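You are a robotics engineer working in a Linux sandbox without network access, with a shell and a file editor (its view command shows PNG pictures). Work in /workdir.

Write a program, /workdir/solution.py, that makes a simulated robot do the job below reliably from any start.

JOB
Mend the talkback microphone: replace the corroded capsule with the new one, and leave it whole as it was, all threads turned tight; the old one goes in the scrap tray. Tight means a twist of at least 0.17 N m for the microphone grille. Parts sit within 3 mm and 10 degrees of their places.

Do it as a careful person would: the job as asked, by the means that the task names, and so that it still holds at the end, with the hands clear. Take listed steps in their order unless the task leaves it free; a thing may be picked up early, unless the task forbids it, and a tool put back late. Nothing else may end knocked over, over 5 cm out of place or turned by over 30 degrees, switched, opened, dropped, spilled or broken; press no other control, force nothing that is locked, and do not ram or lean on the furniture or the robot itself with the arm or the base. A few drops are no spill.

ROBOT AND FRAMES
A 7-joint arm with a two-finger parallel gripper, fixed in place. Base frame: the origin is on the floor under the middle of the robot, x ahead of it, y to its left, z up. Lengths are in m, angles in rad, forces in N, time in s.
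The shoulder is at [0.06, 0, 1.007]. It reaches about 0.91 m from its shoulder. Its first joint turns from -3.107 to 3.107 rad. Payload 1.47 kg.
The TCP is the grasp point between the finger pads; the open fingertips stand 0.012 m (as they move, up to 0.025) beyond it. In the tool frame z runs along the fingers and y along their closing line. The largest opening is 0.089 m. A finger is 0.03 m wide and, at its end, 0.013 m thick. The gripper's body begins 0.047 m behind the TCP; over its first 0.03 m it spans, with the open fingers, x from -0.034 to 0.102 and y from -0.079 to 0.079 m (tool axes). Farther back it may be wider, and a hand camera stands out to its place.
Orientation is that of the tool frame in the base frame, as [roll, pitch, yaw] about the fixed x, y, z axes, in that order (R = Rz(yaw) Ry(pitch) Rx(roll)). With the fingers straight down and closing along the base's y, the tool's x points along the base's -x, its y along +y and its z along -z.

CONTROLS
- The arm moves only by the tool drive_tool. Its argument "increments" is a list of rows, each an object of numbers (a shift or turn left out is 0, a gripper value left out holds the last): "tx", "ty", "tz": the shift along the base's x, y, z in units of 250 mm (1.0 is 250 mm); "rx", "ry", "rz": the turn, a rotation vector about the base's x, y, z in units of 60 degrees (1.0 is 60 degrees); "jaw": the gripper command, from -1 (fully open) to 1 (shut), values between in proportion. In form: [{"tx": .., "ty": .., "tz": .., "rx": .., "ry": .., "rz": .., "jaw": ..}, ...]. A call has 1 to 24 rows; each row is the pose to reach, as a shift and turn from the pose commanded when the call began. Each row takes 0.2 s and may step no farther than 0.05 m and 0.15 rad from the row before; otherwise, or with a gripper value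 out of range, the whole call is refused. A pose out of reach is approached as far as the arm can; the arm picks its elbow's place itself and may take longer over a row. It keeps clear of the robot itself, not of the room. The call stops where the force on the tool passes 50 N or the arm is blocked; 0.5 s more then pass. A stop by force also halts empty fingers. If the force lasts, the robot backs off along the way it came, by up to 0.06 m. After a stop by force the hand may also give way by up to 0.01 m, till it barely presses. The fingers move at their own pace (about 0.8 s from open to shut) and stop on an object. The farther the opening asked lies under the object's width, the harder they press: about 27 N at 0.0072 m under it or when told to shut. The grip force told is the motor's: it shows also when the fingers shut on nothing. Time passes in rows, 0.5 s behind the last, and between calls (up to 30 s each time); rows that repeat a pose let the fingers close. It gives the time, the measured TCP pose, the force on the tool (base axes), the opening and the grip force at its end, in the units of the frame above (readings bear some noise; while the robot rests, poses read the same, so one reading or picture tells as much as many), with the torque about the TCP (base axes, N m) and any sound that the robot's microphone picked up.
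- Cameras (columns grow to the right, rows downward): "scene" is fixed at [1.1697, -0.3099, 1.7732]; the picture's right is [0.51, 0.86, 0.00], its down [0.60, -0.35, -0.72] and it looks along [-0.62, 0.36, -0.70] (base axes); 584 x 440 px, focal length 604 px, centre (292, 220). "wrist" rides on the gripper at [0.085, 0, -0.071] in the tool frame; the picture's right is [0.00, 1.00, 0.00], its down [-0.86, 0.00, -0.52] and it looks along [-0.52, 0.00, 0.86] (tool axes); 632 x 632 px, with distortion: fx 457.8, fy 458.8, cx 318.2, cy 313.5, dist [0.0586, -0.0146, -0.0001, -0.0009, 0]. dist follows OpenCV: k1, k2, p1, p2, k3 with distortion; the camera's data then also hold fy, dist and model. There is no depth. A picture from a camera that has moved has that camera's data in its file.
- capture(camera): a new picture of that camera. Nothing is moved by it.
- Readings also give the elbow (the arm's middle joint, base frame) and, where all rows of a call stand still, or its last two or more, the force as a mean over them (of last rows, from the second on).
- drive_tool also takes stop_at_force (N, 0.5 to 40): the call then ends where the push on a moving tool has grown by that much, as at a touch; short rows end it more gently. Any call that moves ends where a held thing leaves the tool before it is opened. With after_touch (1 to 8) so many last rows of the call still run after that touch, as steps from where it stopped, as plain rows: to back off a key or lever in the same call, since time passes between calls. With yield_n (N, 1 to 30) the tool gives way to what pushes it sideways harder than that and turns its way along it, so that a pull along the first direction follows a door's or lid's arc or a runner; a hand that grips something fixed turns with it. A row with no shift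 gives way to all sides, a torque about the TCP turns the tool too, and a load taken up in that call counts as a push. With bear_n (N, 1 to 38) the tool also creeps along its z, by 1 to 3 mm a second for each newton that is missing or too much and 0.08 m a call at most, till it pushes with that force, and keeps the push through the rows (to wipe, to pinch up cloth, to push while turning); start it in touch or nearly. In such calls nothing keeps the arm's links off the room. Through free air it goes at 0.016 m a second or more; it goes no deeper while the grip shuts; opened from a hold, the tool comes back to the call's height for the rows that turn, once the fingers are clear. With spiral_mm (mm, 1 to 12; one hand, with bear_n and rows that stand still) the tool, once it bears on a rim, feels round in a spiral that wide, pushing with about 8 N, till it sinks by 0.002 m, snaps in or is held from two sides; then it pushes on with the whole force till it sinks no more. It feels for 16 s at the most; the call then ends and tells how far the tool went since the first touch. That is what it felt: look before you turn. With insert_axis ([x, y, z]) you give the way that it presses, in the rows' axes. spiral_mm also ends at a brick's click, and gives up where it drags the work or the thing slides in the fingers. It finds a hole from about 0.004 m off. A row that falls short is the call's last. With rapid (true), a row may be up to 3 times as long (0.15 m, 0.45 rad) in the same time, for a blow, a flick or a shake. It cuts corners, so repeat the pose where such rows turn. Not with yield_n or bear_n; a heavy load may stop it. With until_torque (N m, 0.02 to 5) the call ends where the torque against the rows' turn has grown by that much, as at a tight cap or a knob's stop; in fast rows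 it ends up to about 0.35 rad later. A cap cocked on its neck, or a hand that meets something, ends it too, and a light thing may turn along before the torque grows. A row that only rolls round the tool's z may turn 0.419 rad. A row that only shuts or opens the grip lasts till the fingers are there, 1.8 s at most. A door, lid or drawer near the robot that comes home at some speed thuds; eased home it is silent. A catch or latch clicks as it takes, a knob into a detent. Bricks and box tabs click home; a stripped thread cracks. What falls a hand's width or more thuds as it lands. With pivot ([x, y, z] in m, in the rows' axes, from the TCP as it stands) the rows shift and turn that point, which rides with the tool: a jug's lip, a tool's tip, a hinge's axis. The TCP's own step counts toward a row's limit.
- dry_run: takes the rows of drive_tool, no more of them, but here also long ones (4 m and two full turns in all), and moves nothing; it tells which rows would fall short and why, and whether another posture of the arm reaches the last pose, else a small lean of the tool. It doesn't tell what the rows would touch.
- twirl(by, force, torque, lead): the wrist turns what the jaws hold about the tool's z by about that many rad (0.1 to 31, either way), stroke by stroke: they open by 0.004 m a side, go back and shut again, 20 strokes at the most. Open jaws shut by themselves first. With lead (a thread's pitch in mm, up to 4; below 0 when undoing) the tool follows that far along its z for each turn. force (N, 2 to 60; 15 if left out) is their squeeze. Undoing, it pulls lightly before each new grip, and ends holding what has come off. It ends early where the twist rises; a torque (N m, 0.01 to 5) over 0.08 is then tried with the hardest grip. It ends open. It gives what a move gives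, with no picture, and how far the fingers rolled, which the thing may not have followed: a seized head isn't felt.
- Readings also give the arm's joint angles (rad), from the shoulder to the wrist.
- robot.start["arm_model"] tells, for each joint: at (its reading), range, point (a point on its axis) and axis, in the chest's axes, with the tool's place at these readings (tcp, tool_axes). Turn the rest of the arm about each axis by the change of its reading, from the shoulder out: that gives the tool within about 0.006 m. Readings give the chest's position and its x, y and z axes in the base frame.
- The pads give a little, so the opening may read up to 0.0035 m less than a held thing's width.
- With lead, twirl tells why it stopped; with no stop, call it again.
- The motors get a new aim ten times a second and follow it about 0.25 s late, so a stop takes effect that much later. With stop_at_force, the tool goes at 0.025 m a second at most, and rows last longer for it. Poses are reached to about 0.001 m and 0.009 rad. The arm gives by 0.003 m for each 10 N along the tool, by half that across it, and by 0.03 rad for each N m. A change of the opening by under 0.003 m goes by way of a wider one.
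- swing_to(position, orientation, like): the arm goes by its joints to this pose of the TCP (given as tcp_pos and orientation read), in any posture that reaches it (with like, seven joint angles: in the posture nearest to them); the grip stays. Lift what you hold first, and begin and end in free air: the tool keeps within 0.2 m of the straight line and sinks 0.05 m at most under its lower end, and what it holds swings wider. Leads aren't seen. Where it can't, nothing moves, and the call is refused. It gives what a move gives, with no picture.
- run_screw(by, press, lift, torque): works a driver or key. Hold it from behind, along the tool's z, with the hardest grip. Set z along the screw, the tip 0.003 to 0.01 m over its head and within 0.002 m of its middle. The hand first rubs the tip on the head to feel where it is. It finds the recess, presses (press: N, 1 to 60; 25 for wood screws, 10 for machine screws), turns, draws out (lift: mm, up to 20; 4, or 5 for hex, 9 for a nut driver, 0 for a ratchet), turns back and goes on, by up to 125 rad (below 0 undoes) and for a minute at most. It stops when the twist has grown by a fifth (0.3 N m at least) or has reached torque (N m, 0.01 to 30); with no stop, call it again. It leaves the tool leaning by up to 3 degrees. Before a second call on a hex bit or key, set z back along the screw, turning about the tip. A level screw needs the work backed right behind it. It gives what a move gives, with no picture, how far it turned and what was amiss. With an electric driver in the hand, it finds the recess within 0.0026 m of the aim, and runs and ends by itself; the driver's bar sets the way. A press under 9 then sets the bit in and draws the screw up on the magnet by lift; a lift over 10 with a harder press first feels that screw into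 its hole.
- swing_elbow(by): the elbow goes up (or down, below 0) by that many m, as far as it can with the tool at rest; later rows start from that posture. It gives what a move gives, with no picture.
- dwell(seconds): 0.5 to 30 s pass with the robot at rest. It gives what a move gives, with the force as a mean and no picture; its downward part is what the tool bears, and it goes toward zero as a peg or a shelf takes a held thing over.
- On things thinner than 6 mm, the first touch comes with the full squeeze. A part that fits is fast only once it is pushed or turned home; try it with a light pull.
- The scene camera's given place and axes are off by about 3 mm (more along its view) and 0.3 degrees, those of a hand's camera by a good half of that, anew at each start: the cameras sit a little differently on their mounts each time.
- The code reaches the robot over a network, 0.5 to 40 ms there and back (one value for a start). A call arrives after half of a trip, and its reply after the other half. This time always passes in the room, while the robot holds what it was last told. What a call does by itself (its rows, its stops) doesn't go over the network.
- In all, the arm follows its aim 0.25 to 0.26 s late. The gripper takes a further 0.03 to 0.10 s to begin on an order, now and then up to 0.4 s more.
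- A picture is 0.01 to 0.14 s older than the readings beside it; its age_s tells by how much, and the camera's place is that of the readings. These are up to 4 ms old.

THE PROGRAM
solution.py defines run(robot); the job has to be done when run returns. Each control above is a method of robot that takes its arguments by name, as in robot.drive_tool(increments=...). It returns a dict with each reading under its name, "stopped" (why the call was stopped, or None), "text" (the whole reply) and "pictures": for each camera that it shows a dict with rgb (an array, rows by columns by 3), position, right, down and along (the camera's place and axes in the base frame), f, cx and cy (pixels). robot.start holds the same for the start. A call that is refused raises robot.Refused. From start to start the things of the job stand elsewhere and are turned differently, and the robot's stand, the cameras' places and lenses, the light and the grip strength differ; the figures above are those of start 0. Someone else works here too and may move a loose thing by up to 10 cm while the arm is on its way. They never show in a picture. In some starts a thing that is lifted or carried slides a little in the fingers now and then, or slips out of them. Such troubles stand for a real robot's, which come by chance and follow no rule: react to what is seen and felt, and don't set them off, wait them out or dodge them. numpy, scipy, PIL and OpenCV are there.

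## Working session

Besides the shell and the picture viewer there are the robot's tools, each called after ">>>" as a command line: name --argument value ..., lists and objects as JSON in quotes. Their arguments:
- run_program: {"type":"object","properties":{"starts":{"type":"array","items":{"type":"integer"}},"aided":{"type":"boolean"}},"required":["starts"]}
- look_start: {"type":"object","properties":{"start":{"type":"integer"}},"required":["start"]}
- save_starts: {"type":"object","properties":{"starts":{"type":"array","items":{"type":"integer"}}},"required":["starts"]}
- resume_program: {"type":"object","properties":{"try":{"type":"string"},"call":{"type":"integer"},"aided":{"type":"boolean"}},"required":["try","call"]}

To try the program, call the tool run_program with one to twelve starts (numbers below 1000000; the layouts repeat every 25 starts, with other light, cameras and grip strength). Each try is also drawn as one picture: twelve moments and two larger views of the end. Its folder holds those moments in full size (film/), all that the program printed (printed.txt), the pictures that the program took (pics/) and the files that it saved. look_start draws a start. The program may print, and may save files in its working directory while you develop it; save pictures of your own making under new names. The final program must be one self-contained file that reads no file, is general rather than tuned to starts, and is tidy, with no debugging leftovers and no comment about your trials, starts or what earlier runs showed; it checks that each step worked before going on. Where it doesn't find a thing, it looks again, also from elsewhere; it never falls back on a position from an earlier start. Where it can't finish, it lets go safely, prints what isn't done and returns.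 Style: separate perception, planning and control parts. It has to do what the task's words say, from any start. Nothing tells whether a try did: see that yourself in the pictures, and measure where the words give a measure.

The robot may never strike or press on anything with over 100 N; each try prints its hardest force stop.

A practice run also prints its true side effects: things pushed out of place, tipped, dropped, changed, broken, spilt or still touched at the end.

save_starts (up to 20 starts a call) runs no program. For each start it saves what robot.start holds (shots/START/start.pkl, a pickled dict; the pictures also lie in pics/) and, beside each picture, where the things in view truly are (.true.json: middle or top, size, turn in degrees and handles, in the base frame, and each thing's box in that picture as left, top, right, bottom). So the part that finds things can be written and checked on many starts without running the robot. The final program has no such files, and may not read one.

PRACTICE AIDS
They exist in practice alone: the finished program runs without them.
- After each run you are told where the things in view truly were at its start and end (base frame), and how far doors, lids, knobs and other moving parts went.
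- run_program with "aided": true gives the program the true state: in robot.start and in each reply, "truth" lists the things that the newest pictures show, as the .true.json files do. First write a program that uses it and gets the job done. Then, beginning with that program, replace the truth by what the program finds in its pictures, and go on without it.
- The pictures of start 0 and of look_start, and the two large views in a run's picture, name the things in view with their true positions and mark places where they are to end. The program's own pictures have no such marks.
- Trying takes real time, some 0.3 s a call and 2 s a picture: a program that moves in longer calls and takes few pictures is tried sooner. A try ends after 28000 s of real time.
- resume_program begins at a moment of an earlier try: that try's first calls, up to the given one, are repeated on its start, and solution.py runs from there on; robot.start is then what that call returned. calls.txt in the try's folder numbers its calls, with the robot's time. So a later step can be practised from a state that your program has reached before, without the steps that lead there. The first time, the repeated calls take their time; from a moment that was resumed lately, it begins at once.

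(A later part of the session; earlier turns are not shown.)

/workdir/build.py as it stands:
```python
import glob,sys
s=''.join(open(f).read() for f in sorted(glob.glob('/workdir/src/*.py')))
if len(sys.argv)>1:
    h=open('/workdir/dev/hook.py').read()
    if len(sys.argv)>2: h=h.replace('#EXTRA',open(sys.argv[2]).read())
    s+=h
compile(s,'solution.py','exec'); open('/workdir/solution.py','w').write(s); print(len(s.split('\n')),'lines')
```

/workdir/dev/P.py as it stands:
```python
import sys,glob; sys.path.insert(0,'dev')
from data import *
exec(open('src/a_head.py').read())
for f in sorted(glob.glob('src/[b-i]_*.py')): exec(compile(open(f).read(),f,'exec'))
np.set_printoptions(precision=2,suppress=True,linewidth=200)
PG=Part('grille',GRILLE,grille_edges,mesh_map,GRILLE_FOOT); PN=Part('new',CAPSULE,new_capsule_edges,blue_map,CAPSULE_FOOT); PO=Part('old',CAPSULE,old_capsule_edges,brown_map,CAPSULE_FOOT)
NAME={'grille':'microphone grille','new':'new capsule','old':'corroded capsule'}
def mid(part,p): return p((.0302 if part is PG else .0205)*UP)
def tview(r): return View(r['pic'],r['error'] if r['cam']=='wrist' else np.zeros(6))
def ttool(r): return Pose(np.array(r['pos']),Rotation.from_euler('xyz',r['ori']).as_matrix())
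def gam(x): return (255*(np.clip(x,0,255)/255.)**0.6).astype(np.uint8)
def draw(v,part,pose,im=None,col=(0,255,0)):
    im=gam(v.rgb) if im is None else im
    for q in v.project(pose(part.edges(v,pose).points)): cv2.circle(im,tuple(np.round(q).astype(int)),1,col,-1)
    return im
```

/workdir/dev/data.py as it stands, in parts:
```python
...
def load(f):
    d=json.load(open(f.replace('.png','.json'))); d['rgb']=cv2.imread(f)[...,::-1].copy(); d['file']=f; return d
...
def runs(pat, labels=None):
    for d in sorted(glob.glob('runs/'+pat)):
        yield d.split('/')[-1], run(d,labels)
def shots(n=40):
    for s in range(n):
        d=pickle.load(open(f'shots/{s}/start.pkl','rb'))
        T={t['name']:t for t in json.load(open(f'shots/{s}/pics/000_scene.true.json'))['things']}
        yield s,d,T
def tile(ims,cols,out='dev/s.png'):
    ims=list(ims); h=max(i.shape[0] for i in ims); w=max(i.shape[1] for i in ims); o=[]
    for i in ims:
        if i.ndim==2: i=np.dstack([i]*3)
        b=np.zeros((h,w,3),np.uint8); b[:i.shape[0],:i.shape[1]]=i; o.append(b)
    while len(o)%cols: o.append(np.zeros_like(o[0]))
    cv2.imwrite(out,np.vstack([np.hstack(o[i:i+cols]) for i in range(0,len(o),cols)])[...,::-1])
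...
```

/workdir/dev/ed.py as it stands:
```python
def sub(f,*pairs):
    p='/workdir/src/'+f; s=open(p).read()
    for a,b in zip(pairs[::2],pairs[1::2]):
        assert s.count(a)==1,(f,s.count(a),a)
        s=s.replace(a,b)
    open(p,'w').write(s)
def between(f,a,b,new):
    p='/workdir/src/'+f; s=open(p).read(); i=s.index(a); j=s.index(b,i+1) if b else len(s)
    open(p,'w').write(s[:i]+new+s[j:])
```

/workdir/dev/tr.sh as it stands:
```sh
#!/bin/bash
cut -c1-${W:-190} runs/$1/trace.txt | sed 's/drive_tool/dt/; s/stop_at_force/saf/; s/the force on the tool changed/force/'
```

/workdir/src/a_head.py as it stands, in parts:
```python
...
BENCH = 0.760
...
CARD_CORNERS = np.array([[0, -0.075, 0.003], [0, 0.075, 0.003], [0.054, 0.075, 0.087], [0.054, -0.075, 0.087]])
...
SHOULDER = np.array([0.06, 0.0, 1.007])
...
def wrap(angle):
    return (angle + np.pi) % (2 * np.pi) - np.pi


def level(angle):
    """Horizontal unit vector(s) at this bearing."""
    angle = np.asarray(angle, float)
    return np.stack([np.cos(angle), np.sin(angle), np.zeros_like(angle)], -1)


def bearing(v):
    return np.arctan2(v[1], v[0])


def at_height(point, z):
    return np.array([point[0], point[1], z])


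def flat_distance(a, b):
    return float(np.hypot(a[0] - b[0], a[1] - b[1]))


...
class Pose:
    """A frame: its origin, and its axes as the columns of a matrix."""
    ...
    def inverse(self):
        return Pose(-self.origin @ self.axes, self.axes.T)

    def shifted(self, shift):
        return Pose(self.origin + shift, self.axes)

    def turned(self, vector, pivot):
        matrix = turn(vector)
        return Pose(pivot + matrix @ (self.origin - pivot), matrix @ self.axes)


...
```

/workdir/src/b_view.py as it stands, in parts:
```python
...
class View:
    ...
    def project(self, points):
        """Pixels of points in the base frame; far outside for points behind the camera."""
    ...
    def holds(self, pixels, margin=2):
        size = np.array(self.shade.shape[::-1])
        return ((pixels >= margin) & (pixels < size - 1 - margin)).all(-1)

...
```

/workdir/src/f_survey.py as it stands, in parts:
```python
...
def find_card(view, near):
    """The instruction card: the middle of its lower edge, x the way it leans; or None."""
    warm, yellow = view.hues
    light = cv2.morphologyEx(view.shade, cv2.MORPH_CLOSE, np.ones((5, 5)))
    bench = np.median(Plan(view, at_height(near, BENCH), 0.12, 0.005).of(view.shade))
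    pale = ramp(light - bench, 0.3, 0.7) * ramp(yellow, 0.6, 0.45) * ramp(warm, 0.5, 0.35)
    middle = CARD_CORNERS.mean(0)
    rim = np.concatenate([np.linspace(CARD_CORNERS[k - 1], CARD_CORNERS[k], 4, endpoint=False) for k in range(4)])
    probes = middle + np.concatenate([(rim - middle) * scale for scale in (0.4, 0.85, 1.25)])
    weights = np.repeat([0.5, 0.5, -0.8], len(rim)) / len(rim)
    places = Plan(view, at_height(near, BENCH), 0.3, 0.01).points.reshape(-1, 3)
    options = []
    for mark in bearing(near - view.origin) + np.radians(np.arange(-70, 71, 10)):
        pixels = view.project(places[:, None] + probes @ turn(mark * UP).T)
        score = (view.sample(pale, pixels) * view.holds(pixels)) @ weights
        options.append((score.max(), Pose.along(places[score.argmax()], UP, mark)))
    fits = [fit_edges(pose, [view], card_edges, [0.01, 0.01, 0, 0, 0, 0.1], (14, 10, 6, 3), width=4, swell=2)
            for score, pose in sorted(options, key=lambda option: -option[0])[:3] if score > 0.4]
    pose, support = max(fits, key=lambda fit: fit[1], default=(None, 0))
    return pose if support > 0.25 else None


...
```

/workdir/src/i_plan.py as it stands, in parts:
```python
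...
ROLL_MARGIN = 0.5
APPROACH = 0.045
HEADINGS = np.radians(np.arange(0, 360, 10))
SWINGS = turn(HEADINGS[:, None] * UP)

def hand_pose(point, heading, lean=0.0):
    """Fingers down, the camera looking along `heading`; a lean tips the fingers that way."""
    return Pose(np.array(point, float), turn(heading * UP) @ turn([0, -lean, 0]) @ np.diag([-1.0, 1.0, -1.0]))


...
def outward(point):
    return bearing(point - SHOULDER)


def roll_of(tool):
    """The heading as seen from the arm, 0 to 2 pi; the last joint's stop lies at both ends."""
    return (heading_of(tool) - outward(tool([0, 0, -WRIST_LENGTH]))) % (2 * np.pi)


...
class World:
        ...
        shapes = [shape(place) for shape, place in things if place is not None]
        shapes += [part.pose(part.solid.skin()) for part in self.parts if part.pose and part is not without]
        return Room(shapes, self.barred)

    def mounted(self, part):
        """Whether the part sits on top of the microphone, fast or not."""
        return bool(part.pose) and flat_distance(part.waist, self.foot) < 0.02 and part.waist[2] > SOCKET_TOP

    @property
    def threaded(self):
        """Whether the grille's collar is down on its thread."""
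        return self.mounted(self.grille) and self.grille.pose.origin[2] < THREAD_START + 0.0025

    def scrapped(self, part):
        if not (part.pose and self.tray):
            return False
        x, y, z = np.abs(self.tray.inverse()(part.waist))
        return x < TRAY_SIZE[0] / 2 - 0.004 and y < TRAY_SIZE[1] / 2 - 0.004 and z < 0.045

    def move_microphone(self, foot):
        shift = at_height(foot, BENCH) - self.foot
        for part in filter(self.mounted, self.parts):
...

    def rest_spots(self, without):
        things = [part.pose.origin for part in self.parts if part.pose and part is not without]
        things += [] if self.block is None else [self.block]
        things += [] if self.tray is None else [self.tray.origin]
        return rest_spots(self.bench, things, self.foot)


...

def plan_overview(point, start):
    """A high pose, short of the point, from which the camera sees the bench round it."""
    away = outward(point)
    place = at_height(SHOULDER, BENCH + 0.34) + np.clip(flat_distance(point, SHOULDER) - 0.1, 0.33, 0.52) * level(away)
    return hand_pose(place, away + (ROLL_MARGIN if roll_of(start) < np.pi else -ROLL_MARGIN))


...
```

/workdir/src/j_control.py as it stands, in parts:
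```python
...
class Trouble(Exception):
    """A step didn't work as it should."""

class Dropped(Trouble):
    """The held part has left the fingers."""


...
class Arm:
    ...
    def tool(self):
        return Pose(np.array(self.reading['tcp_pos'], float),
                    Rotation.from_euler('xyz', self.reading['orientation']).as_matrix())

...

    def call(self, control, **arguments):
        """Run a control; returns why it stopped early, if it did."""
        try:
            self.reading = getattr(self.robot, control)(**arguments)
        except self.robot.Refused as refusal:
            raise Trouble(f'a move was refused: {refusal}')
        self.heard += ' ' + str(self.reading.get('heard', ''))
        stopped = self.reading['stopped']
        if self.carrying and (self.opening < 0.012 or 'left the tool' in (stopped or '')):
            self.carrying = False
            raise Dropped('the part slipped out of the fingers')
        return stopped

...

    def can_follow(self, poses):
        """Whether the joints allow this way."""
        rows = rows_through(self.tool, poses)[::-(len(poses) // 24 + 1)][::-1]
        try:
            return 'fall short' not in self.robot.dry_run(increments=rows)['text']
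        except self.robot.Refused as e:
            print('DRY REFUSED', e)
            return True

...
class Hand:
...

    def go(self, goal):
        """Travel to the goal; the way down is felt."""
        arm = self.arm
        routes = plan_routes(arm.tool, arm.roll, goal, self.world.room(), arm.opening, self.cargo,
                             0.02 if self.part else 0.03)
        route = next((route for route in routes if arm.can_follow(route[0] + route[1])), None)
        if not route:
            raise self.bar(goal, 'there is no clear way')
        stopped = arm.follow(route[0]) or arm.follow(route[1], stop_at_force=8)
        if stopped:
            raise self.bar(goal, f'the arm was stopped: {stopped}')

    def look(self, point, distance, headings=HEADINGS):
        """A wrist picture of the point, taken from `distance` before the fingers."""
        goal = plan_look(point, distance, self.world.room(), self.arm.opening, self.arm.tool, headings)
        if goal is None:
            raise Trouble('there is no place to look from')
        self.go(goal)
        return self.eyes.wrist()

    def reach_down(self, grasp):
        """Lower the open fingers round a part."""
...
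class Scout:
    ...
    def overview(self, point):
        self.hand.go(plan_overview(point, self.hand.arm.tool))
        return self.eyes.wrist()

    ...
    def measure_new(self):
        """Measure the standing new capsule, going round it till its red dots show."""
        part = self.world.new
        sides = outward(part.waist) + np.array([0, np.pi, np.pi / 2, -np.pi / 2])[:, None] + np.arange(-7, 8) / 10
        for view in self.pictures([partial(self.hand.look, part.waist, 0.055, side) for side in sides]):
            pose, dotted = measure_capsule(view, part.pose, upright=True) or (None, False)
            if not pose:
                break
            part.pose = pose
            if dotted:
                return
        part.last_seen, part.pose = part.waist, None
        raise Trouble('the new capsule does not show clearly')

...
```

```bash
cd /workdir && W=200 dev/tr.sh 018_start22 | head -40; echo; W=200 dev/tr.sh 018_start18 | head -40
```

```text
== survey
   1 dt 1  [ 376.3    7.6 1071. ] roll 6.26 lean -0.00 F [-0.2, 0.9, -0.1] Tz 0.0 w 0.089   
   pic 2
   4 dt 11  [ 542.5  196.2 1100.4] roll 5.78 lean -0.01 F [0.1, -0.2, -0.1] Tz -0.01 w 0.089 [ 2.5 -0.5 -1.7  1.4 -0.5  1.6]  
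   5 dt 1 {'saf': 8} [ 540.7  196.4 1099.2] roll 5.78 lean 0.00 F [0.3, -0.5, 0.0] Tz 0.0 w 0.089   
   pic 3
 > calibrate
   14 dt 17  [ 650.3  237.8 1099.4] roll 4.14 lean -0.20 F [-0.8, -0.6, 0.6] Tz -0.02 w 0.089 [ 3.  -0.7 -2.2  0.9 -0.4  1.6]  
   19 dt 22 {'saf': 8} [677.  249.  995.3] roll 4.13 lean -0.20 F [0.1, 0.4, -0.8] Tz 0.01 w 0.089 [ 3.  -0.8 -2.3  1.1 -0.4  1.3]  
   22 dt 10 {'saf': 8} [689.  253.6 948.1] roll 4.13 lean -0.20 F [0.4, -0.4, -0.6] Tz 0.0 w 0.089 [ 3.  -0.8 -2.3  1.2 -0.5  1.2]  
   pic 4
 > sight_microphone
 < sight_microphone [689.7 261.8] err [-0.3 -0.2] cal [0. 0. 0. 0. 0. 0.]
   dry would fall short: row 9, 10, 11 (row 9: joint 1 at its end (1 is at the shoulder); short by 0.002 m and 0.209 rad; another posture of the arm reaches the last pose)
   28 dt 22  [651.1 239.5 949.1] roll 1.77 lean 0.09 F [-0.7, -0.4, 0.7] Tz -0.03 w 0.089 [ 3.  -0.8 -2.2  1.2 -0.5  1.4]  
   30 dt 7  [650.1 240.2 948.8] roll 0.98 lean 0.20 F [-1.0, -0.2, -0.4] Tz -0.06 w 0.089 [ 2.8 -0.7 -2.2  1.4 -0.4  1.1]  
   33 dt 9 {'saf': 8} [688.5 255.2 948.8] roll 0.99 lean 0.20 F [0.4, -0.4, 0.6] Tz -0.01 w 0.089 [ 3.  -0.8 -2.3  1.2 -0.5  1.2]  
   pic 5
 > sight_microphone
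 < sight_microphone [690.7 263. ] err [0.7 1. ] cal [0. 0. 0. 0. 0. 0.]
 < calibrate [690.2 262.2] err [0.2 0.2] cal [ 0.3 -0.6 -1.2 -0.5  0.2  0. ]
== take_off grille
   37 dt 2  [689.3 256.1 949.2] roll 1.08 lean 0.20 F [-0.6, 0.5, -0.4] Tz -0.01 w 0.089   
   37 dt 1 {'saf': 8} [688.9 254.7 949.9] roll 1.08 lean 0.20 F [1.2, -0.4, -0.2] Tz -0.03 w 0.089   
   pic 6
 > sight_microphone
 < sight_microphone [690.2 262.5] err [0.2 0.5] cal [ 0.3 -0.6 -1.2 -0.5  0.2  0. ]
   41 dt 1  [688.9 254.7 949.6] roll 1.08 lean 0.20 F [1.1, -0.8, -0.2] Tz -0.01 w 0.0649   
   dry would fall short: row 7, 8 (row 7: joint 1 at its end (1 is at the shoulder); short by 0.003 m and 0.035 rad; another posture of the arm reaches the last pose)
   dry would fall short: row 16 (row 16: joint 1 at its end (1 is at the shoulder); short by 0.004 m and 0.0 rad; another posture of the arm reaches the last pose)
   dry would fall short: row 13 (row 13: joint 1 at its end (1 is at the shoulder); short by 0.005 m and 0.0 rad; another posture of the arm reaches the last pose)
   dry would fall short: row 20 (row 20: joint 1 at its end (1 is at the shoulder); short by 0.005 m and 0.0 rad; another posture of the arm reaches the last pose)
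 !  take_off there is no clear way
   42 dt 1  [688.9 254.6 949.6] roll 1.08 lean 0.20 F [-1.0, 0.5, 0.6] Tz 0.02 w 0.0801   
== take_off grille
   43 dt 2  [689.  256.3 949.5] roll 1.08 lean 0.20 F [-0.5, -0.5, 0.3] Tz 0.02 w 0.0801   
   44 dt 1 {'saf': 8} [688.4 255.5 949.4] roll 1.07 lean 0.20 F [0.4, -0.2, 0.2] Tz 0.0 w 0.0801   
   pic 7
 > sight_microphone
 < sight_microphone [690.  262.4] err [0.  0.4] cal [ 0.3 -0.6 -1.2 -0.5  0.2  0. ]

== survey
   1 dt 1  [ 390.  -258.8 1074.4] roll 0.67 lean -0.00 F [-0.1, 0.4, 0.1] Tz 0.01 w 0.0887   
   pic 2
   3 dt 6  [ 513.8 -252.1 1099.6] roll 0.50 lean -0.00 F [0.3, -0.5, 0.0] Tz -0.02 w 0.0887 [-0.5  0.2  0.   1.5 -0.   1.5]  
   4 dt 1 {'saf': 8} [ 514.9 -253.  1100.8] roll 0.50 lean -0.00 F [-0.4, 0.1, -0.5] Tz 0.0 w 0.0887   
   pic 3
 > calibrate
   14 dt 22  [ 551.1 -284.5 1100.6] roll 2.75 lean -0.39 F [0.1, -0.2, -1.0] Tz 0.01 w 0.0887 [-0.6  0.   0.1  1.8 -0.2  1. ]  
   17 dt 11  [ 589.1 -313.5 1100.7] roll 4.30 lean -0.60 F [-0.4, 0.0, 0.1] Tz -0.01 w 0.0887 [-0.7  0.2  0.   1.5  0.6  1.2]  
   22 dt 22 {'saf': 8} [ 613.3 -325.1  995.5] roll 4.28 lean -0.60 F [-0.3, 1.5, -0.2] Tz 0.0 w 0.0887 [-0.8  0.4  0.1  1.6  0.6  0.9]  
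   25 dt 11 {'saf': 8} [ 626.2 -332.9  943. ] roll 4.27 lean -0.60 F [-0.6, -0.3, 0.5] Tz -0.04 w 0.0887 [-0.8  0.5  0.1  1.6  0.6  0.9]  
   pic 4
 > sight_microphone
 < sight_microphone [ 640.6 -323.5] err [-0.4  0.5] cal [0. 0. 0. 0. 0. 0.]
   34 dt 22  [ 561.6 -289.   948.4] roll 1.85 lean -0.04 F [-0.1, -0.2, 0.7] Tz 0.04 w 0.0887 [-0.4  0.4 -0.2  1.6  0.   1.1]  
   36 dt 8  [ 563.4 -286.9  949.3] roll 1.00 lean 0.20 F [-0.4, -0.1, -0.1] Tz 0.0 w 0.0887 [-0.3  0.3 -0.3  1.7  0.3  1. ]  
   40 dt 17 {'saf': 8} [ 633.7 -325.5  948.6] roll 0.98 lean 0.20 F [-0.1, 0.2, -0.6] Tz -0.02 w 0.0887 [-0.4  0.6 -0.3  1.3  0.3  1.1]  
   pic 5
 > sight_microphone
 < sight_microphone [ 644.1 -324.7] err [ 3.1 -0.7] cal [0. 0. 0. 0. 0. 0.]
 < calibrate [ 641.7 -324.4] err [ 0.7 -0.4] cal [ 1.1 -1.1 -2.9 -0.5  0.5  0. ]
== take_off grille
   43 dt 2  [ 635.5 -328.3  948.7] roll 0.93 lean 0.20 F [-0.1, 0.5, -1.0] Tz -0.06 w 0.0887   
   43 dt 1 {'saf': 8} [ 635.6 -325.8  948.3] roll 0.92 lean 0.20 F [0.3, 0.2, -0.1] Tz -0.01 w 0.0887   
   pic 6
 > sight_microphone
 < sight_microphone [ 642.2 -324. ] err [ 1.2 -0. ] cal [ 1.1 -1.1 -2.9 -0.5  0.5  0. ]
   47 dt 1  [ 635.6 -326.3  949. ] roll 0.92 lean 0.20 F [-0.1, 0.1, -0.3] Tz 0.02 w 0.0648   
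   50 dt 7  [ 573.3 -284.5  948.5] roll 0.55 lean -0.00 F [0.1, 0.4, -0.1] Tz -0.02 w 0.0648 [-0.2  0.4 -0.3  1.6  0.1  1.2]  
   54 dt 17 {'saf': 8} [ 640.8 -323.7  941. ] roll 0.55 lean 0.00 F [0.2, 0.1, 0.9] Tz -0.02 w 0.0648 [-0.3  0.8 -0.3  1.   0.2  1.4]  
   57 dt 10 {'saf': 6} [ 642.5 -323.6  896.1] roll 0.55 lean 0.00 F [-0.1, 0.5, 1.3] Tz -0.03 w 0.0648 [-0.3  0.8 -0.3  1.1  0.2  1.2]  
   58 dt 1  [ 642.4 -324.   896.5] roll 0.55 lean 0.00 F [-0.3, 0.5, -0.4] Tz -0.01 w 0.0486   
   60 dt 3 {'bear_n': 6} [ 642.4 -324.   896.4] roll 0.55 lean 0.00 F [-2.8, 1.1, 6.7] Tz 0.02 w 0.0486   
   63 dt 13 {'bear_n': 6} [ 641.9 -325.1  897.6] roll 5.73 lean 0.01 F [-3.9, 0.8, 4.2] Tz -0.06 w 0.0486 [-0.8  0.8  0.5  1.1 -0.4  1.3]  
   64 dt 1  [ 641.9 -325.1  897.6] roll 5.73 lean 0.01 F [-1.0, 0.4, -0.6] Tz 0.03 w 0.0656   
   68 dt 13  [ 642.7 -323.7  893.4] roll 0.55 lean 0.00 F [0.2, -0.3, 0.3] Tz 0.02 w 0.0656 [-0.3  0.8 -0.4  1.1  0.3  1.3]  
   68 dt 1  [ 641.6 -324.2  894.9] roll 0.55 lean 0.00 F [-0.5, -0.2, 0.4] Tz 0.03 w 0.0656   
   70 dt 1  [ 641.6 -324.4  894.5] roll 0.55 lean 0.00 F [0.4, -0.4, 0.4] Tz -0.05 w 0.0484   
   71 dt 3 {'bear_n': 6} [ 641.6 -324.4  894.5] roll 0.55 lean 0.00 F [-3.9, 2.6, 6.6] Tz 0.0 w 0.0484   
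   75 dt 13 {'bear_n': 6} [ 641.6 -324.5  895.4] roll 5.73 lean 0.00 F [-2.1, 0.5, 5.8] Tz -0.07 w 0.0484 [-0.8  0.8  0.5  1.1 -0.4  1.3]  
```

```bash
cd /workdir && cat > dev/t1.py <<'E'
exec(open('dev/P.py').read())
for s,d,T in shots(25):
    p=np.array(d['tcp_pos']); t=Pose(p,Rotation.from_euler('xyz',d['orientation']).as_matrix())
    m=np.array(T['talkback microphone']['centre']) if 'talkback microphone' in T else np.full(3,np.nan)
    print(s,p,'out %.2f r %.2f roll %.2f'%(outward(p),flat_distance(p,SHOULDER),roll_of(t)),np.array(d['joint angles']),'mic out %.2f r %.2f'%(outward(m),flat_distance(m,SHOULDER)))
E
python3 dev/t1.py
```

```text
0 [ 0.45 -0.17  1.16] out -0.41 r 0.42 roll 0.41 [-0.85 -0.16  0.39  1.66  0.06  1.63  2.67] mic out 0.46 r 0.57
1 [0.34 0.25 1.15] out 0.73 r 0.38 roll 5.55 [ 0.79 -0.3  -0.04  1.83 -0.01  1.61 -2.4 ] mic out 0.35 r 0.60
2 [-0.06  0.45  1.15] out 1.83 r 0.47 roll 4.46 [ 1.81  0.    0.02  1.51  0.    1.62 -1.31] mic out 1.15 r 0.63
3 [0.36 0.14 1.12] out 0.44 r 0.34 roll 5.85 [ 1.21 -0.57 -0.54  2.05 -0.28  1.6  -2.4 ] mic out 0.37 r 0.57
4 [ 0.46 -0.01  1.14] out -0.02 r 0.40 roll 0.02 [ 1.8  -0.96 -0.94  1.69 -0.81  2.   -2.42] mic out 0.32 r 0.68
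5 [0.37 0.39 1.11] out 0.90 r 0.49 roll 5.38 [ 0.9   0.07  0.01  1.55  0.    1.52 -2.24] mic out 0.49 r 0.58
6 [0.38 0.02 1.07] out 0.06 r 0.32 roll 6.22 [ 1.35 -0.94 -0.79  2.19 -0.62  1.7  -2.41] mic out 0.44 r 0.55
7 [ 0.45 -0.22  1.13] out -0.52 r 0.45 roll 0.52 [-0.51 -0.07 -0.    1.65  0.    1.57  2.62] mic out 0.30 r 0.59
8 [0.39 0.15 1.15] out 0.43 r 0.36 roll 5.85 [ 1.23 -0.44 -0.58  1.85 -0.24  1.67 -2.46] mic out 0.43 r 0.61
9 [ 0.42 -0.08  1.1 ] out -0.22 r 0.37 roll 0.22 [-0.6  -0.39  0.3   2.03  0.12  1.49  2.81] mic out 0.50 r 0.55
10 [-0.07  0.37  1.15] out 1.91 r 0.39 roll 4.37 [ 1.91 -0.26  0.01  1.78  0.    1.62 -1.23] mic out 1.25 r 0.55
11 [0.26 0.45 1.14] out 1.15 r 0.49 roll 5.13 [ 1.15  0.1   0.    1.41  0.    1.63 -1.99] mic out 0.29 r 0.55
12 [0.27 0.39 1.06] out 1.08 r 0.44 roll 5.20 [ 1.07 -0.13  0.02  1.93  0.    1.34 -2.06] mic out 0.31 r 0.51
13 [0.33 0.15 1.13] out 0.50 r 0.30 roll 5.78 [ 0.95 -0.6  -0.29  2.09 -0.16  1.63 -2.44] mic out 0.47 r 0.57
14 [0.23 0.44 1.06] out 1.19 r 0.48 roll 5.09 [ 1.19 -0.01  0.    1.77  0.    1.38 -1.95] mic out 0.40 r 0.65
15 [0.43 0.25 1.15] out 0.60 r 0.44 roll 5.69 [ 0.59 -0.08  0.    1.62  0.    1.6  -2.54] mic out 1.30 r 0.55
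16 [0.35 0.08 1.14] out 0.27 r 0.30 roll 6.02 [ 1.22 -0.72 -0.56  2.02 -0.36  1.75 -2.43] mic out 0.28 r 0.61
17 [0.41 0.18 1.06] out 0.48 r 0.40 roll 5.80 [ 1.23 -0.36 -0.63  2.07 -0.21  1.37 -2.47] mic out 0.44 r 0.63
18 [ 0.39 -0.26  1.07] out -0.66 r 0.42 roll 0.67 [-0.62 -0.2  -0.04  1.95 -0.01  1.4   2.48] mic out -0.51 r 0.67
19 [0.16 0.44 1.11] out 1.34 r 0.46 roll 4.94 [ 1.31 -0.07  0.02  1.72  0.    1.49 -1.8 ] mic out 1.21 r 0.51
20 [0.41 0.05 1.14] out 0.13 r 0.36 roll 6.15 [ 1.43 -0.71 -0.81  1.9  -0.5   1.76 -2.48] mic out 0.49 r 0.57
21 [0.39 0.06 1.14] out 0.18 r 0.33 roll 6.10 [ 1.38 -0.75 -0.72  1.97 -0.48  1.77 -2.43] mic out 0.47 r 0.57
22 [0.38 0.01 1.07] out 0.02 r 0.32 roll 6.26 [ 1.33 -0.98 -0.77  2.19 -0.63  1.73 -2.42] mic out 0.39 r 0.68
23 [ 0.44 -0.06  1.09] out -0.14 r 0.38 roll 0.14 [ 1.29 -0.79 -0.94  1.97 -0.62  1.68 -2.7 ] mic out 0.32 r 0.53
24 [0.47 0.25 1.13] out 0.54 r 0.48 roll 5.75 [ 0.39  0.04  0.15  1.52 -0.01  1.58 -2.6 ] mic out 0.56 r 0.52
```

```bash
cd /workdir && cat > dev/t2.py <<'E'
exec(open('dev/P.py').read())
ims=[]
for name,rs in list(runs('01[5-8]_*')):
    r=rs[1]
    if name in ('016_start0','016_start12','016_start18','016_start22','016_start4','017_start18','017_start22','017_start4'): continue
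    v=tview(r); m=r['T'].get('talkback microphone')
    near=at_height(m['centre'],BENCH)
    c=find_card(v,near); im=gam(v.rgb).copy()
    if c:
        px=v.project(c(CARD_CORNERS)); cv2.polylines(im,[px.astype(np.int32)],True,(0,255,0),2)
        print(name,c.origin-near,np.degrees(wrap(bearing(c.axes[:,0])-outward(near))).round(),v.holds(px), c.inverse()(near))
    ims.append(cv2.resize(im,(400,400)))
tile(ims,4)
E
python3 dev/t2.py
```

```text
015_start2 [ 0.14 -0.09  0.  ] -21.0 [ True  True  True  True] [-0.03  0.16  0.  ]
016_start21 [ 0.16 -0.2   0.  ] 18.0 [ True  True  True  True] [0.03 0.26 0.  ]
017_start0 [ 0.04 -0.13  0.  ] -26.0 [ True  True  True False] [-0.04  0.13  0.  ]
017_start12 [ 0.11 -0.13  0.  ] -18.0 [ True  True  True  True] [-0.11  0.13  0.  ]
018_start10 [ 0.15 -0.04  0.  ] -27.0 [ True  True  True  True] [-0.08  0.13  0.  ]
018_start14 [ 0.05 -0.14  0.  ] -24.0 [ True  True  True  True] [-0.05  0.14  0.  ]
018_start18 [-0.03 -0.18  0.  ] 52.0 [False  True  True False] [0.1  0.16 0.  ]
018_start19 [ 0.14 -0.07  0.  ] -25.0 [ True  True  True  True] [-0.05  0.15  0.  ]
018_start22 [ 0.02 -0.14  0.  ] -23.0 [ True  True  True  True] [-0.02  0.14  0.  ]
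018_start4 [ 0.05 -0.14  0.  ] -18.0 [ True  True  True False] [-0.05  0.14  0.  ]
```

View /workdir/dev/s.png

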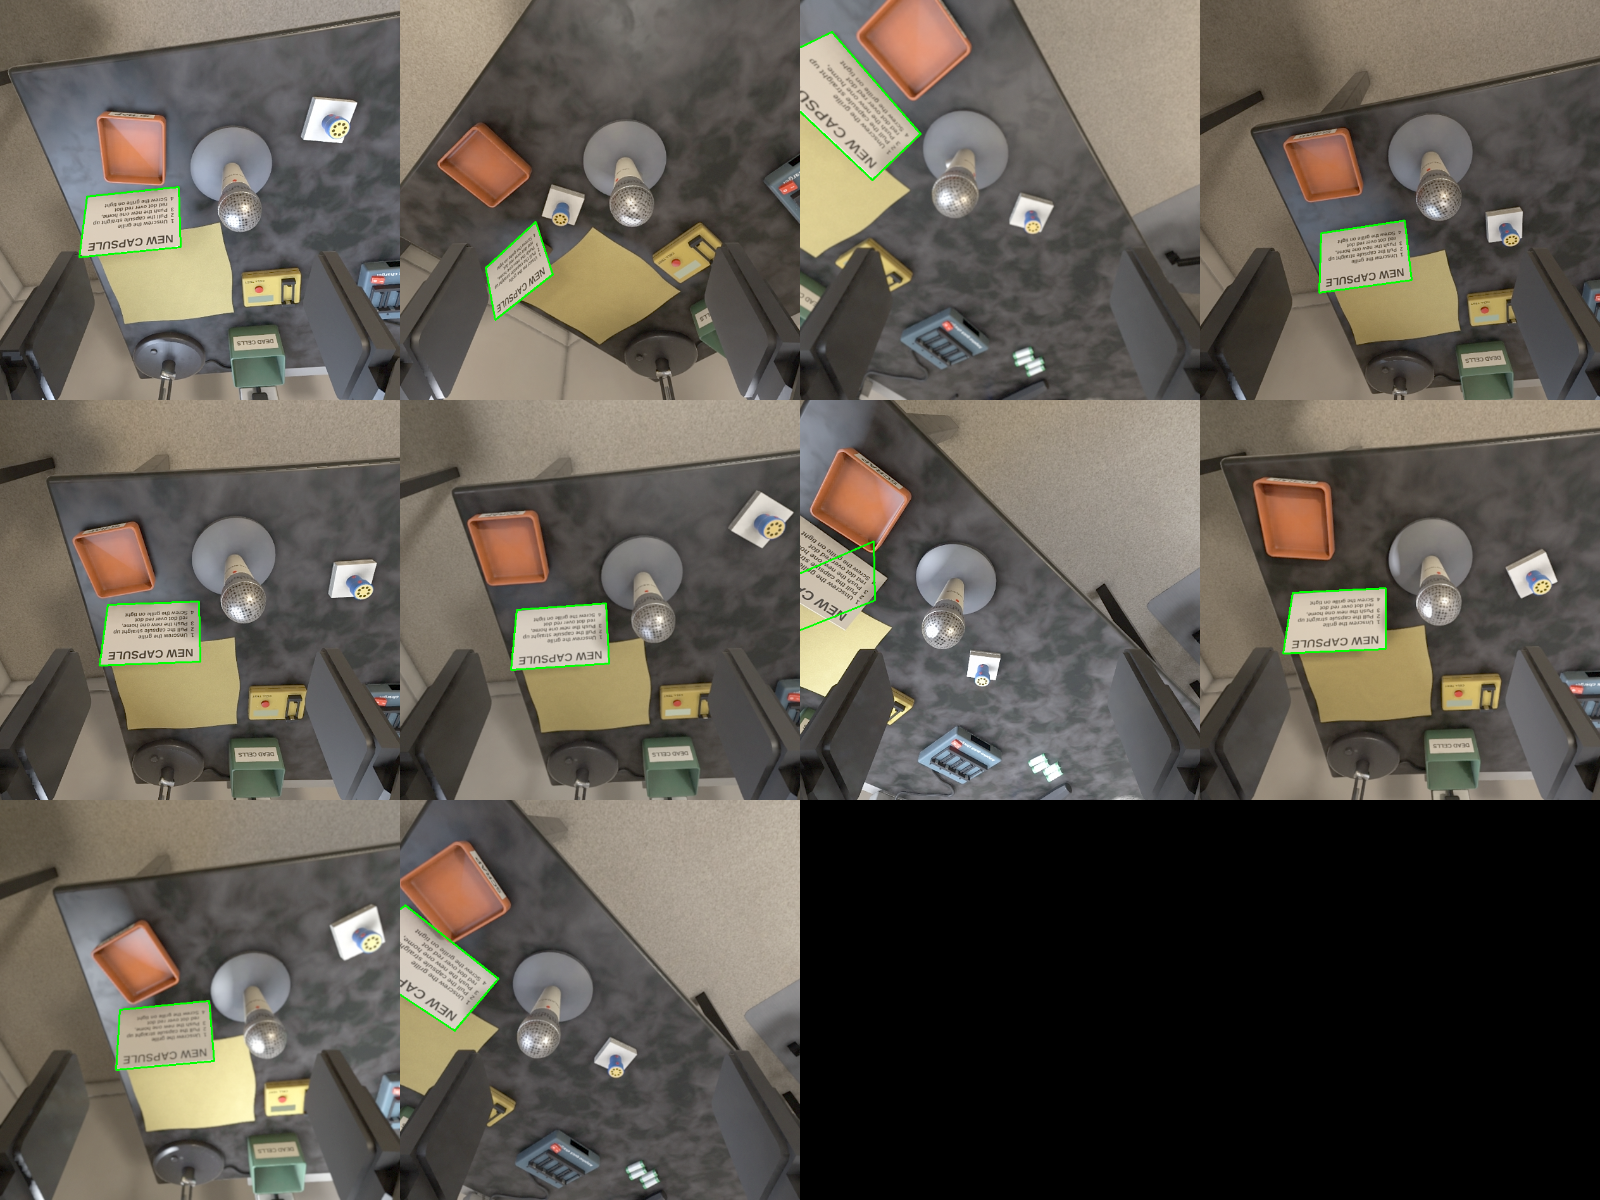

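```bash
cd /workdir && cat > dev/t3.py <<'E'
exec(open('dev/P.py').read())
ims=[]
for s,d,T in shots(25):
    if s in (0,2,4,9,18,21,22,23,15): ims.append(gam(np.asarray(d['pictures']['scene']['rgb'])))
tile(ims,3)
E
python3 dev/t3.py
```

```text
(no output)
```

View /workdir/dev/s.png

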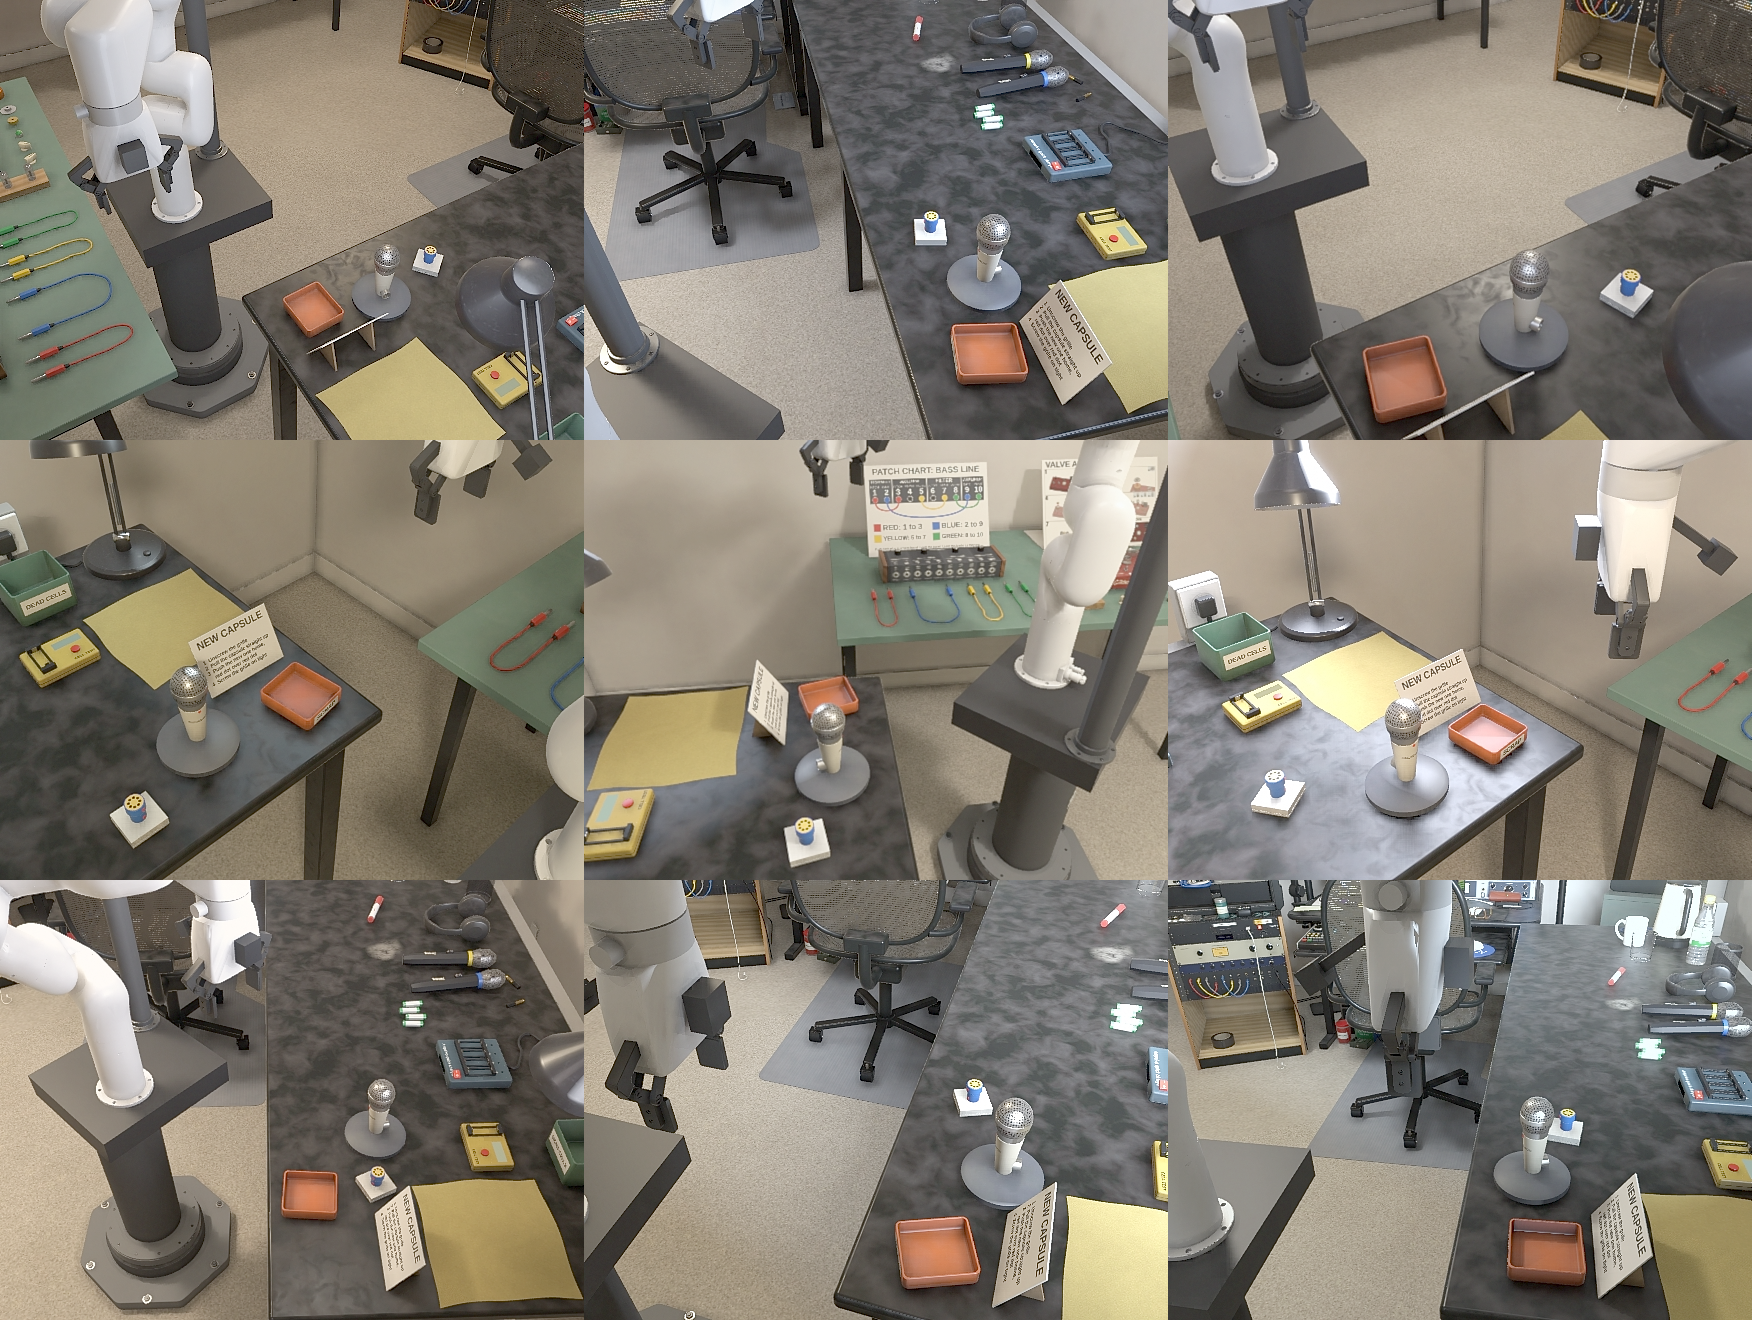

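```bash
cd /workdir && cat > dev/e1.py <<'E'
exec(open('dev/ed.py').read())
sub('f_survey.py',
"""    return pose if support > 0.25 else None
""","""    return pose if support > 0.4 and view.holds(view.project(pose(CARD_CORNERS)), -10).all() else None
""",
'''x the way it leans; or None."""''','''x the way it leans; None unless it shows whole."""''')
between('i_plan.py','def plan_overview','def rest_spots','''def plan_overview(point):
    """A high pose, short of the point, from which the camera sees the bench round it."""
    away = outward(point)
    radius = np.clip(flat_distance(point, SHOULDER) - 0.1, 0.33, 0.52)
    return hand_pose(at_height(SHOULDER, OVERVIEW_HEIGHT) + radius * level(away), away - ROLL_MARGIN - 0.1)


def plain_posture(tool):
    """Joint angles near those that reach this pose with the elbow up and the shoulder untwisted."""
    return [float(outward(tool.origin)), 0.1, 0.0, 1.6, 0.0, 1.5, float(np.pi - roll_of(tool))]


''')
sub('i_plan.py',"APPROACH = 0.045\n","APPROACH = 0.045\nOVERVIEW_HEIGHT = BENCH + 0.34\n")
sub('j_control.py',
"""        except self.robot.Refused as e:
            print('DRY REFUSED', e)
""","""        except self.robot.Refused:
""",
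'''    def call(self, control, **arguments):''','''    @property
    def twisted(self):
        """Whether the shoulder is on its way into the flipped posture, where its first joint runs out."""
        return abs(self.reading['joint angles'][2]) > 1.3

    def call(self, control, **arguments):''',
'''    def can_follow(self, poses):''','''    def swing(self, goal):
        """Go by the joints to a pose in free air, in the plain posture; returns why the arm stopped, if it did."""
        return self.call('swing_to', position=goal.origin.tolist(), like=plain_posture(goal),
                         orientation=Rotation.from_matrix(goal.axes).as_euler('xyz').tolist())

    def can_follow(self, poses):''',
'''    def go(self, goal):
        """Travel to the goal; the way down is felt."""
        arm = self.arm
''','''    def go(self, goal):
        """Get to the goal, by the joints where both ends of the way are in free air."""
        arm = self.arm
        if arm.twisted:
            high = plan_overview(arm.tool.origin)
            self.travel(Pose(high.origin, arm.tool.axes))
            self.swing(high)
        if min(arm.tool.origin[2], goal.origin[2]) < OVERVIEW_HEIGHT - 0.06 or not self.swing(goal):
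            self.travel(goal)

    def swing(self, goal):
        """Whether the arm got there by its joints."""
        try:
            return not self.arm.swing(goal)
        except Refusal:
            return False

    def travel(self, goal):
        """Take a clear route to the goal; the way down is felt."""
        arm = self.arm
''',
"plan_overview(point, self.hand.arm.tool)","plan_overview(point)",
'''        sides = outward(part.waist) + np.array([0, np.pi, np.pi / 2, -np.pi / 2])[:, None] + np.arange(-7, 8) / 10
''','''        rolls = sorted((0.6, 2 * np.pi - 0.6), key=lambda roll: abs(roll - self.hand.arm.roll))
        rolls += [2.1, np.pi, 4.2] if rolls[1] < np.pi else [4.2, np.pi, 2.1]
        sides = outward(part.waist) + np.array(rolls)[:, None] + [0, -0.1, 0.1, -0.25, 0.25]
''',
"""class Dropped(Trouble):""","""class Refusal(Trouble):
    \"\"\"The robot would not make a move.\"\"\"


class Dropped(Trouble):""",
"raise Trouble(f'a move was refused","raise Refusal(f'a move was refused")
E
python3 dev/e1.py
```

```text
(no output)
```

```bash
cd /workdir && cat > dev/t4.py <<'E'
exec(open('dev/P.py').read())
def fk(model,q):
    P=Pose(np.array(model['tcp'],float),np.array(model['tool_axes'],float).T)
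    for j,a in reversed(list(zip(model['joints'],q))):
        P=P.turned(np.array(j['axis'])*(a-j['at']),np.array(j['point']))
    return P.shifted([0,0,1.007])
for s,d,T in shots(25):
    m=d['arm_model']
    if s==0: print(m.keys(), fk(m,d['joint angles']).origin,d['tcp_pos'])
    goal=plan_overview(np.array(T['talkback microphone']['centre'])); like=np.array(plain_posture(goal))
    def res(q):
        P=fk(m,q); return np.r_[100*(P.origin-goal.origin),10*Rotation.from_matrix(P.axes@goal.axes.T).as_rotvec(),0.1*(q-like)]
    q=least_squares(res,like).x; q0=np.array(d['joint angles'])
    ps=[fk(m,q0+t*(q-q0)) for t in np.linspace(0,1,21)]
    print(s,q,'max r %.2f min z %.2f max z %.2f tilt %.2f'%(max(flat_distance(p.origin,SHOULDER) for p in ps),min(p.origin[2] for p in ps),max(p.origin[2] for p in ps),max(np.pi-p.tilt for p in ps)))
E
python3 dev/t4.py; python3 build.py dev
```

```text
2050 linesTraceback (most recent call last):
  File "/workdir/dev/t4.py", line 9, in <module>
    if s==0: print(m.keys(), fk(m,d['joint angles']).origin,d['tcp_pos'])
                             ~~^^^^^^^^^^^^^^^^^^^^^
  File "/workdir/dev/t4.py", line 4, in fk
    for j,a in reversed(list(zip(model['joints'],q))):
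                                 ~~~~~^^^^^^^^^^
KeyError: 'joints'
```

```bash
cd /workdir && python3 - <<'E'
import pickle
d=pickle.load(open('shots/0/start.pkl','rb')); print(str(d['arm_model'])[:900])
E
```

```text
{'at': [-0.85451, -0.16424, 0.38746, 1.66051, 0.06178, 1.63328, 2.67384], 'range': [[-3.05433, 3.05433], [-2.02458, 2.05949], [-3.05433, 3.05433], [-0.05236, 3.15905], [-3.05433, 3.05433], [-1.65806, 3.10669], [-3.05433, 3.05433]], 'point': [[0.06, 0.0, 0.0], [0.06, 0.0, 0.0], [0.0285, 0.0361, 0.2891], [0.075, 0.013, 0.297], [0.378, -0.1347, 0.3955], [0.378, -0.1347, 0.3955], [0.4458, -0.169, 0.2985]], 'axis': [[0.0, 0.0, 1.0], [0.7542, 0.6566, 0.0], [-0.1074, 0.1233, 0.9865], [0.4535, 0.8891, -0.0618], [0.8908, -0.4501, 0.0623], [0.451, 0.8925, -0.0001], [-0.0001, -0.0001, -1.0]], 'slides': [False, False, False, False, False, False, False], 'tcp': [0.4458, -0.169, 0.1487], 'tool_axes': [[-1.0, 0.0001, 0.0001], [0.0001, 1.0, -0.0001], [-0.0001, -0.0001, -1.0]]}
```

```bash
cd /workdir && python3 - <<'E'
s=open('dev/t4.py').read()
s=s.replace("""    for j,a in reversed(list(zip(model['joints'],q))):
        P=P.turned(np.array(j['axis'])*(a-j['at']),np.array(j['point']))""","""    for k in range(6,-1,-1):
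        P=P.turned(np.array(model['axis'][k])*(q[k]-model['at'][k]),np.array(model['point'][k]))""")
open('dev/t4.py','w').write(s)
E
python3 dev/t4.py
```

```text
dict_keys(['at', 'range', 'point', 'axis', 'slides', 'tcp', 'tool_axes']) [ 0.45 -0.17  1.16] [0.4458, -0.1689, 1.1558]
0 [ 0.46 -0.03 -0.    1.69 -0.    1.48 -2.54] max r 0.47 min z 1.10 max z 1.16 tilt 0.01
1 [ 0.35  0.08  0.    1.57  0.    1.5  -2.54] max r 0.50 min z 1.10 max z 1.15 tilt 0.00
2 [ 1.15  0.16 -0.    1.47 -0.    1.52 -2.54] max r 0.52 min z 1.10 max z 1.15 tilt 0.00
3 [ 0.37 -0.02 -0.    1.68  0.    1.48 -2.54] max r 0.47 min z 1.10 max z 1.13 tilt 0.07
4 [ 0.32  0.16  0.    1.47  0.    1.52 -2.54] max r 0.52 min z 1.10 max z 1.26 tilt 0.26
5 [ 0.49 -0.    0.    1.66 -0.    1.48 -2.54] max r 0.49 min z 1.10 max z 1.11 tilt 0.00
6 [ 0.44 -0.1   0.    1.77 -0.    1.47 -2.54] max r 0.45 min z 1.07 max z 1.15 tilt 0.13
7 [ 0.3   0.06  0.    1.59  0.    1.49 -2.54] max r 0.49 min z 1.10 max z 1.13 tilt 0.00
8 [ 0.43  0.11  0.    1.53  0.    1.5  -2.54] max r 0.51 min z 1.10 max z 1.16 tilt 0.08
9 [ 0.5  -0.08  0.    1.75 -0.    1.47 -2.54] max r 0.45 min z 1.10 max z 1.11 tilt 0.02
10 [ 1.25 -0.1   0.    1.77 -0.    1.47 -2.54] max r 0.45 min z 1.10 max z 1.15 tilt 0.00
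11 [ 0.29 -0.11  0.    1.78 -0.    1.47 -2.54] max r 0.49 min z 1.10 max z 1.15 tilt 0.00
12 [ 0.31 -0.23  0.    1.9  -0.    1.47 -2.54] max r 0.44 min z 1.06 max z 1.10 tilt 0.00
13 [ 0.47 -0.03  0.    1.69 -0.    1.48 -2.54] max r 0.47 min z 1.10 max z 1.13 tilt 0.04
14 [ 0.4   0.16 -0.    1.47  0.    1.52 -2.54] max r 0.52 min z 1.06 max z 1.10 tilt 0.00
15 [ 1.3  -0.09  0.    1.76  0.    1.47 -2.54] max r 0.45 min z 1.10 max z 1.15 tilt 0.00
16 [ 0.28  0.11  0.    1.52  0.    1.5  -2.54] max r 0.51 min z 1.10 max z 1.17 tilt 0.11
17 [ 0.44  0.16  0.    1.47  0.    1.52 -2.54] max r 0.52 min z 1.06 max z 1.11 tilt 0.08
18 [-0.51  0.16 -0.    1.47 -0.    1.52 -2.54] max r 0.52 min z 1.07 max z 1.10 tilt 0.00
19 [ 1.21 -0.21  0.    1.89  0.    1.47 -2.54] max r 0.46 min z 1.10 max z 1.11 tilt 0.00
20 [ 0.49 -0.01  0.    1.67 -0.    1.48 -2.54] max r 0.47 min z 1.10 max z 1.18 tilt 0.13
21 [ 0.47 -0.03 -0.    1.7  -0.    1.48 -2.54] max r 0.47 min z 1.10 max z 1.17 tilt 0.12
22 [ 0.39  0.16  0.    1.47  0.    1.52 -2.54] max r 0.52 min z 1.07 max z 1.18 tilt 0.18
23 [ 0.32 -0.15 -0.    1.82 -0.    1.47 -2.54] max r 0.43 min z 1.09 max z 1.16 tilt 0.14
24 [ 0.56 -0.18  0.    1.85  0.    1.47 -2.54] max r 0.48 min z 1.10 max z 1.13 tilt 0.01
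```

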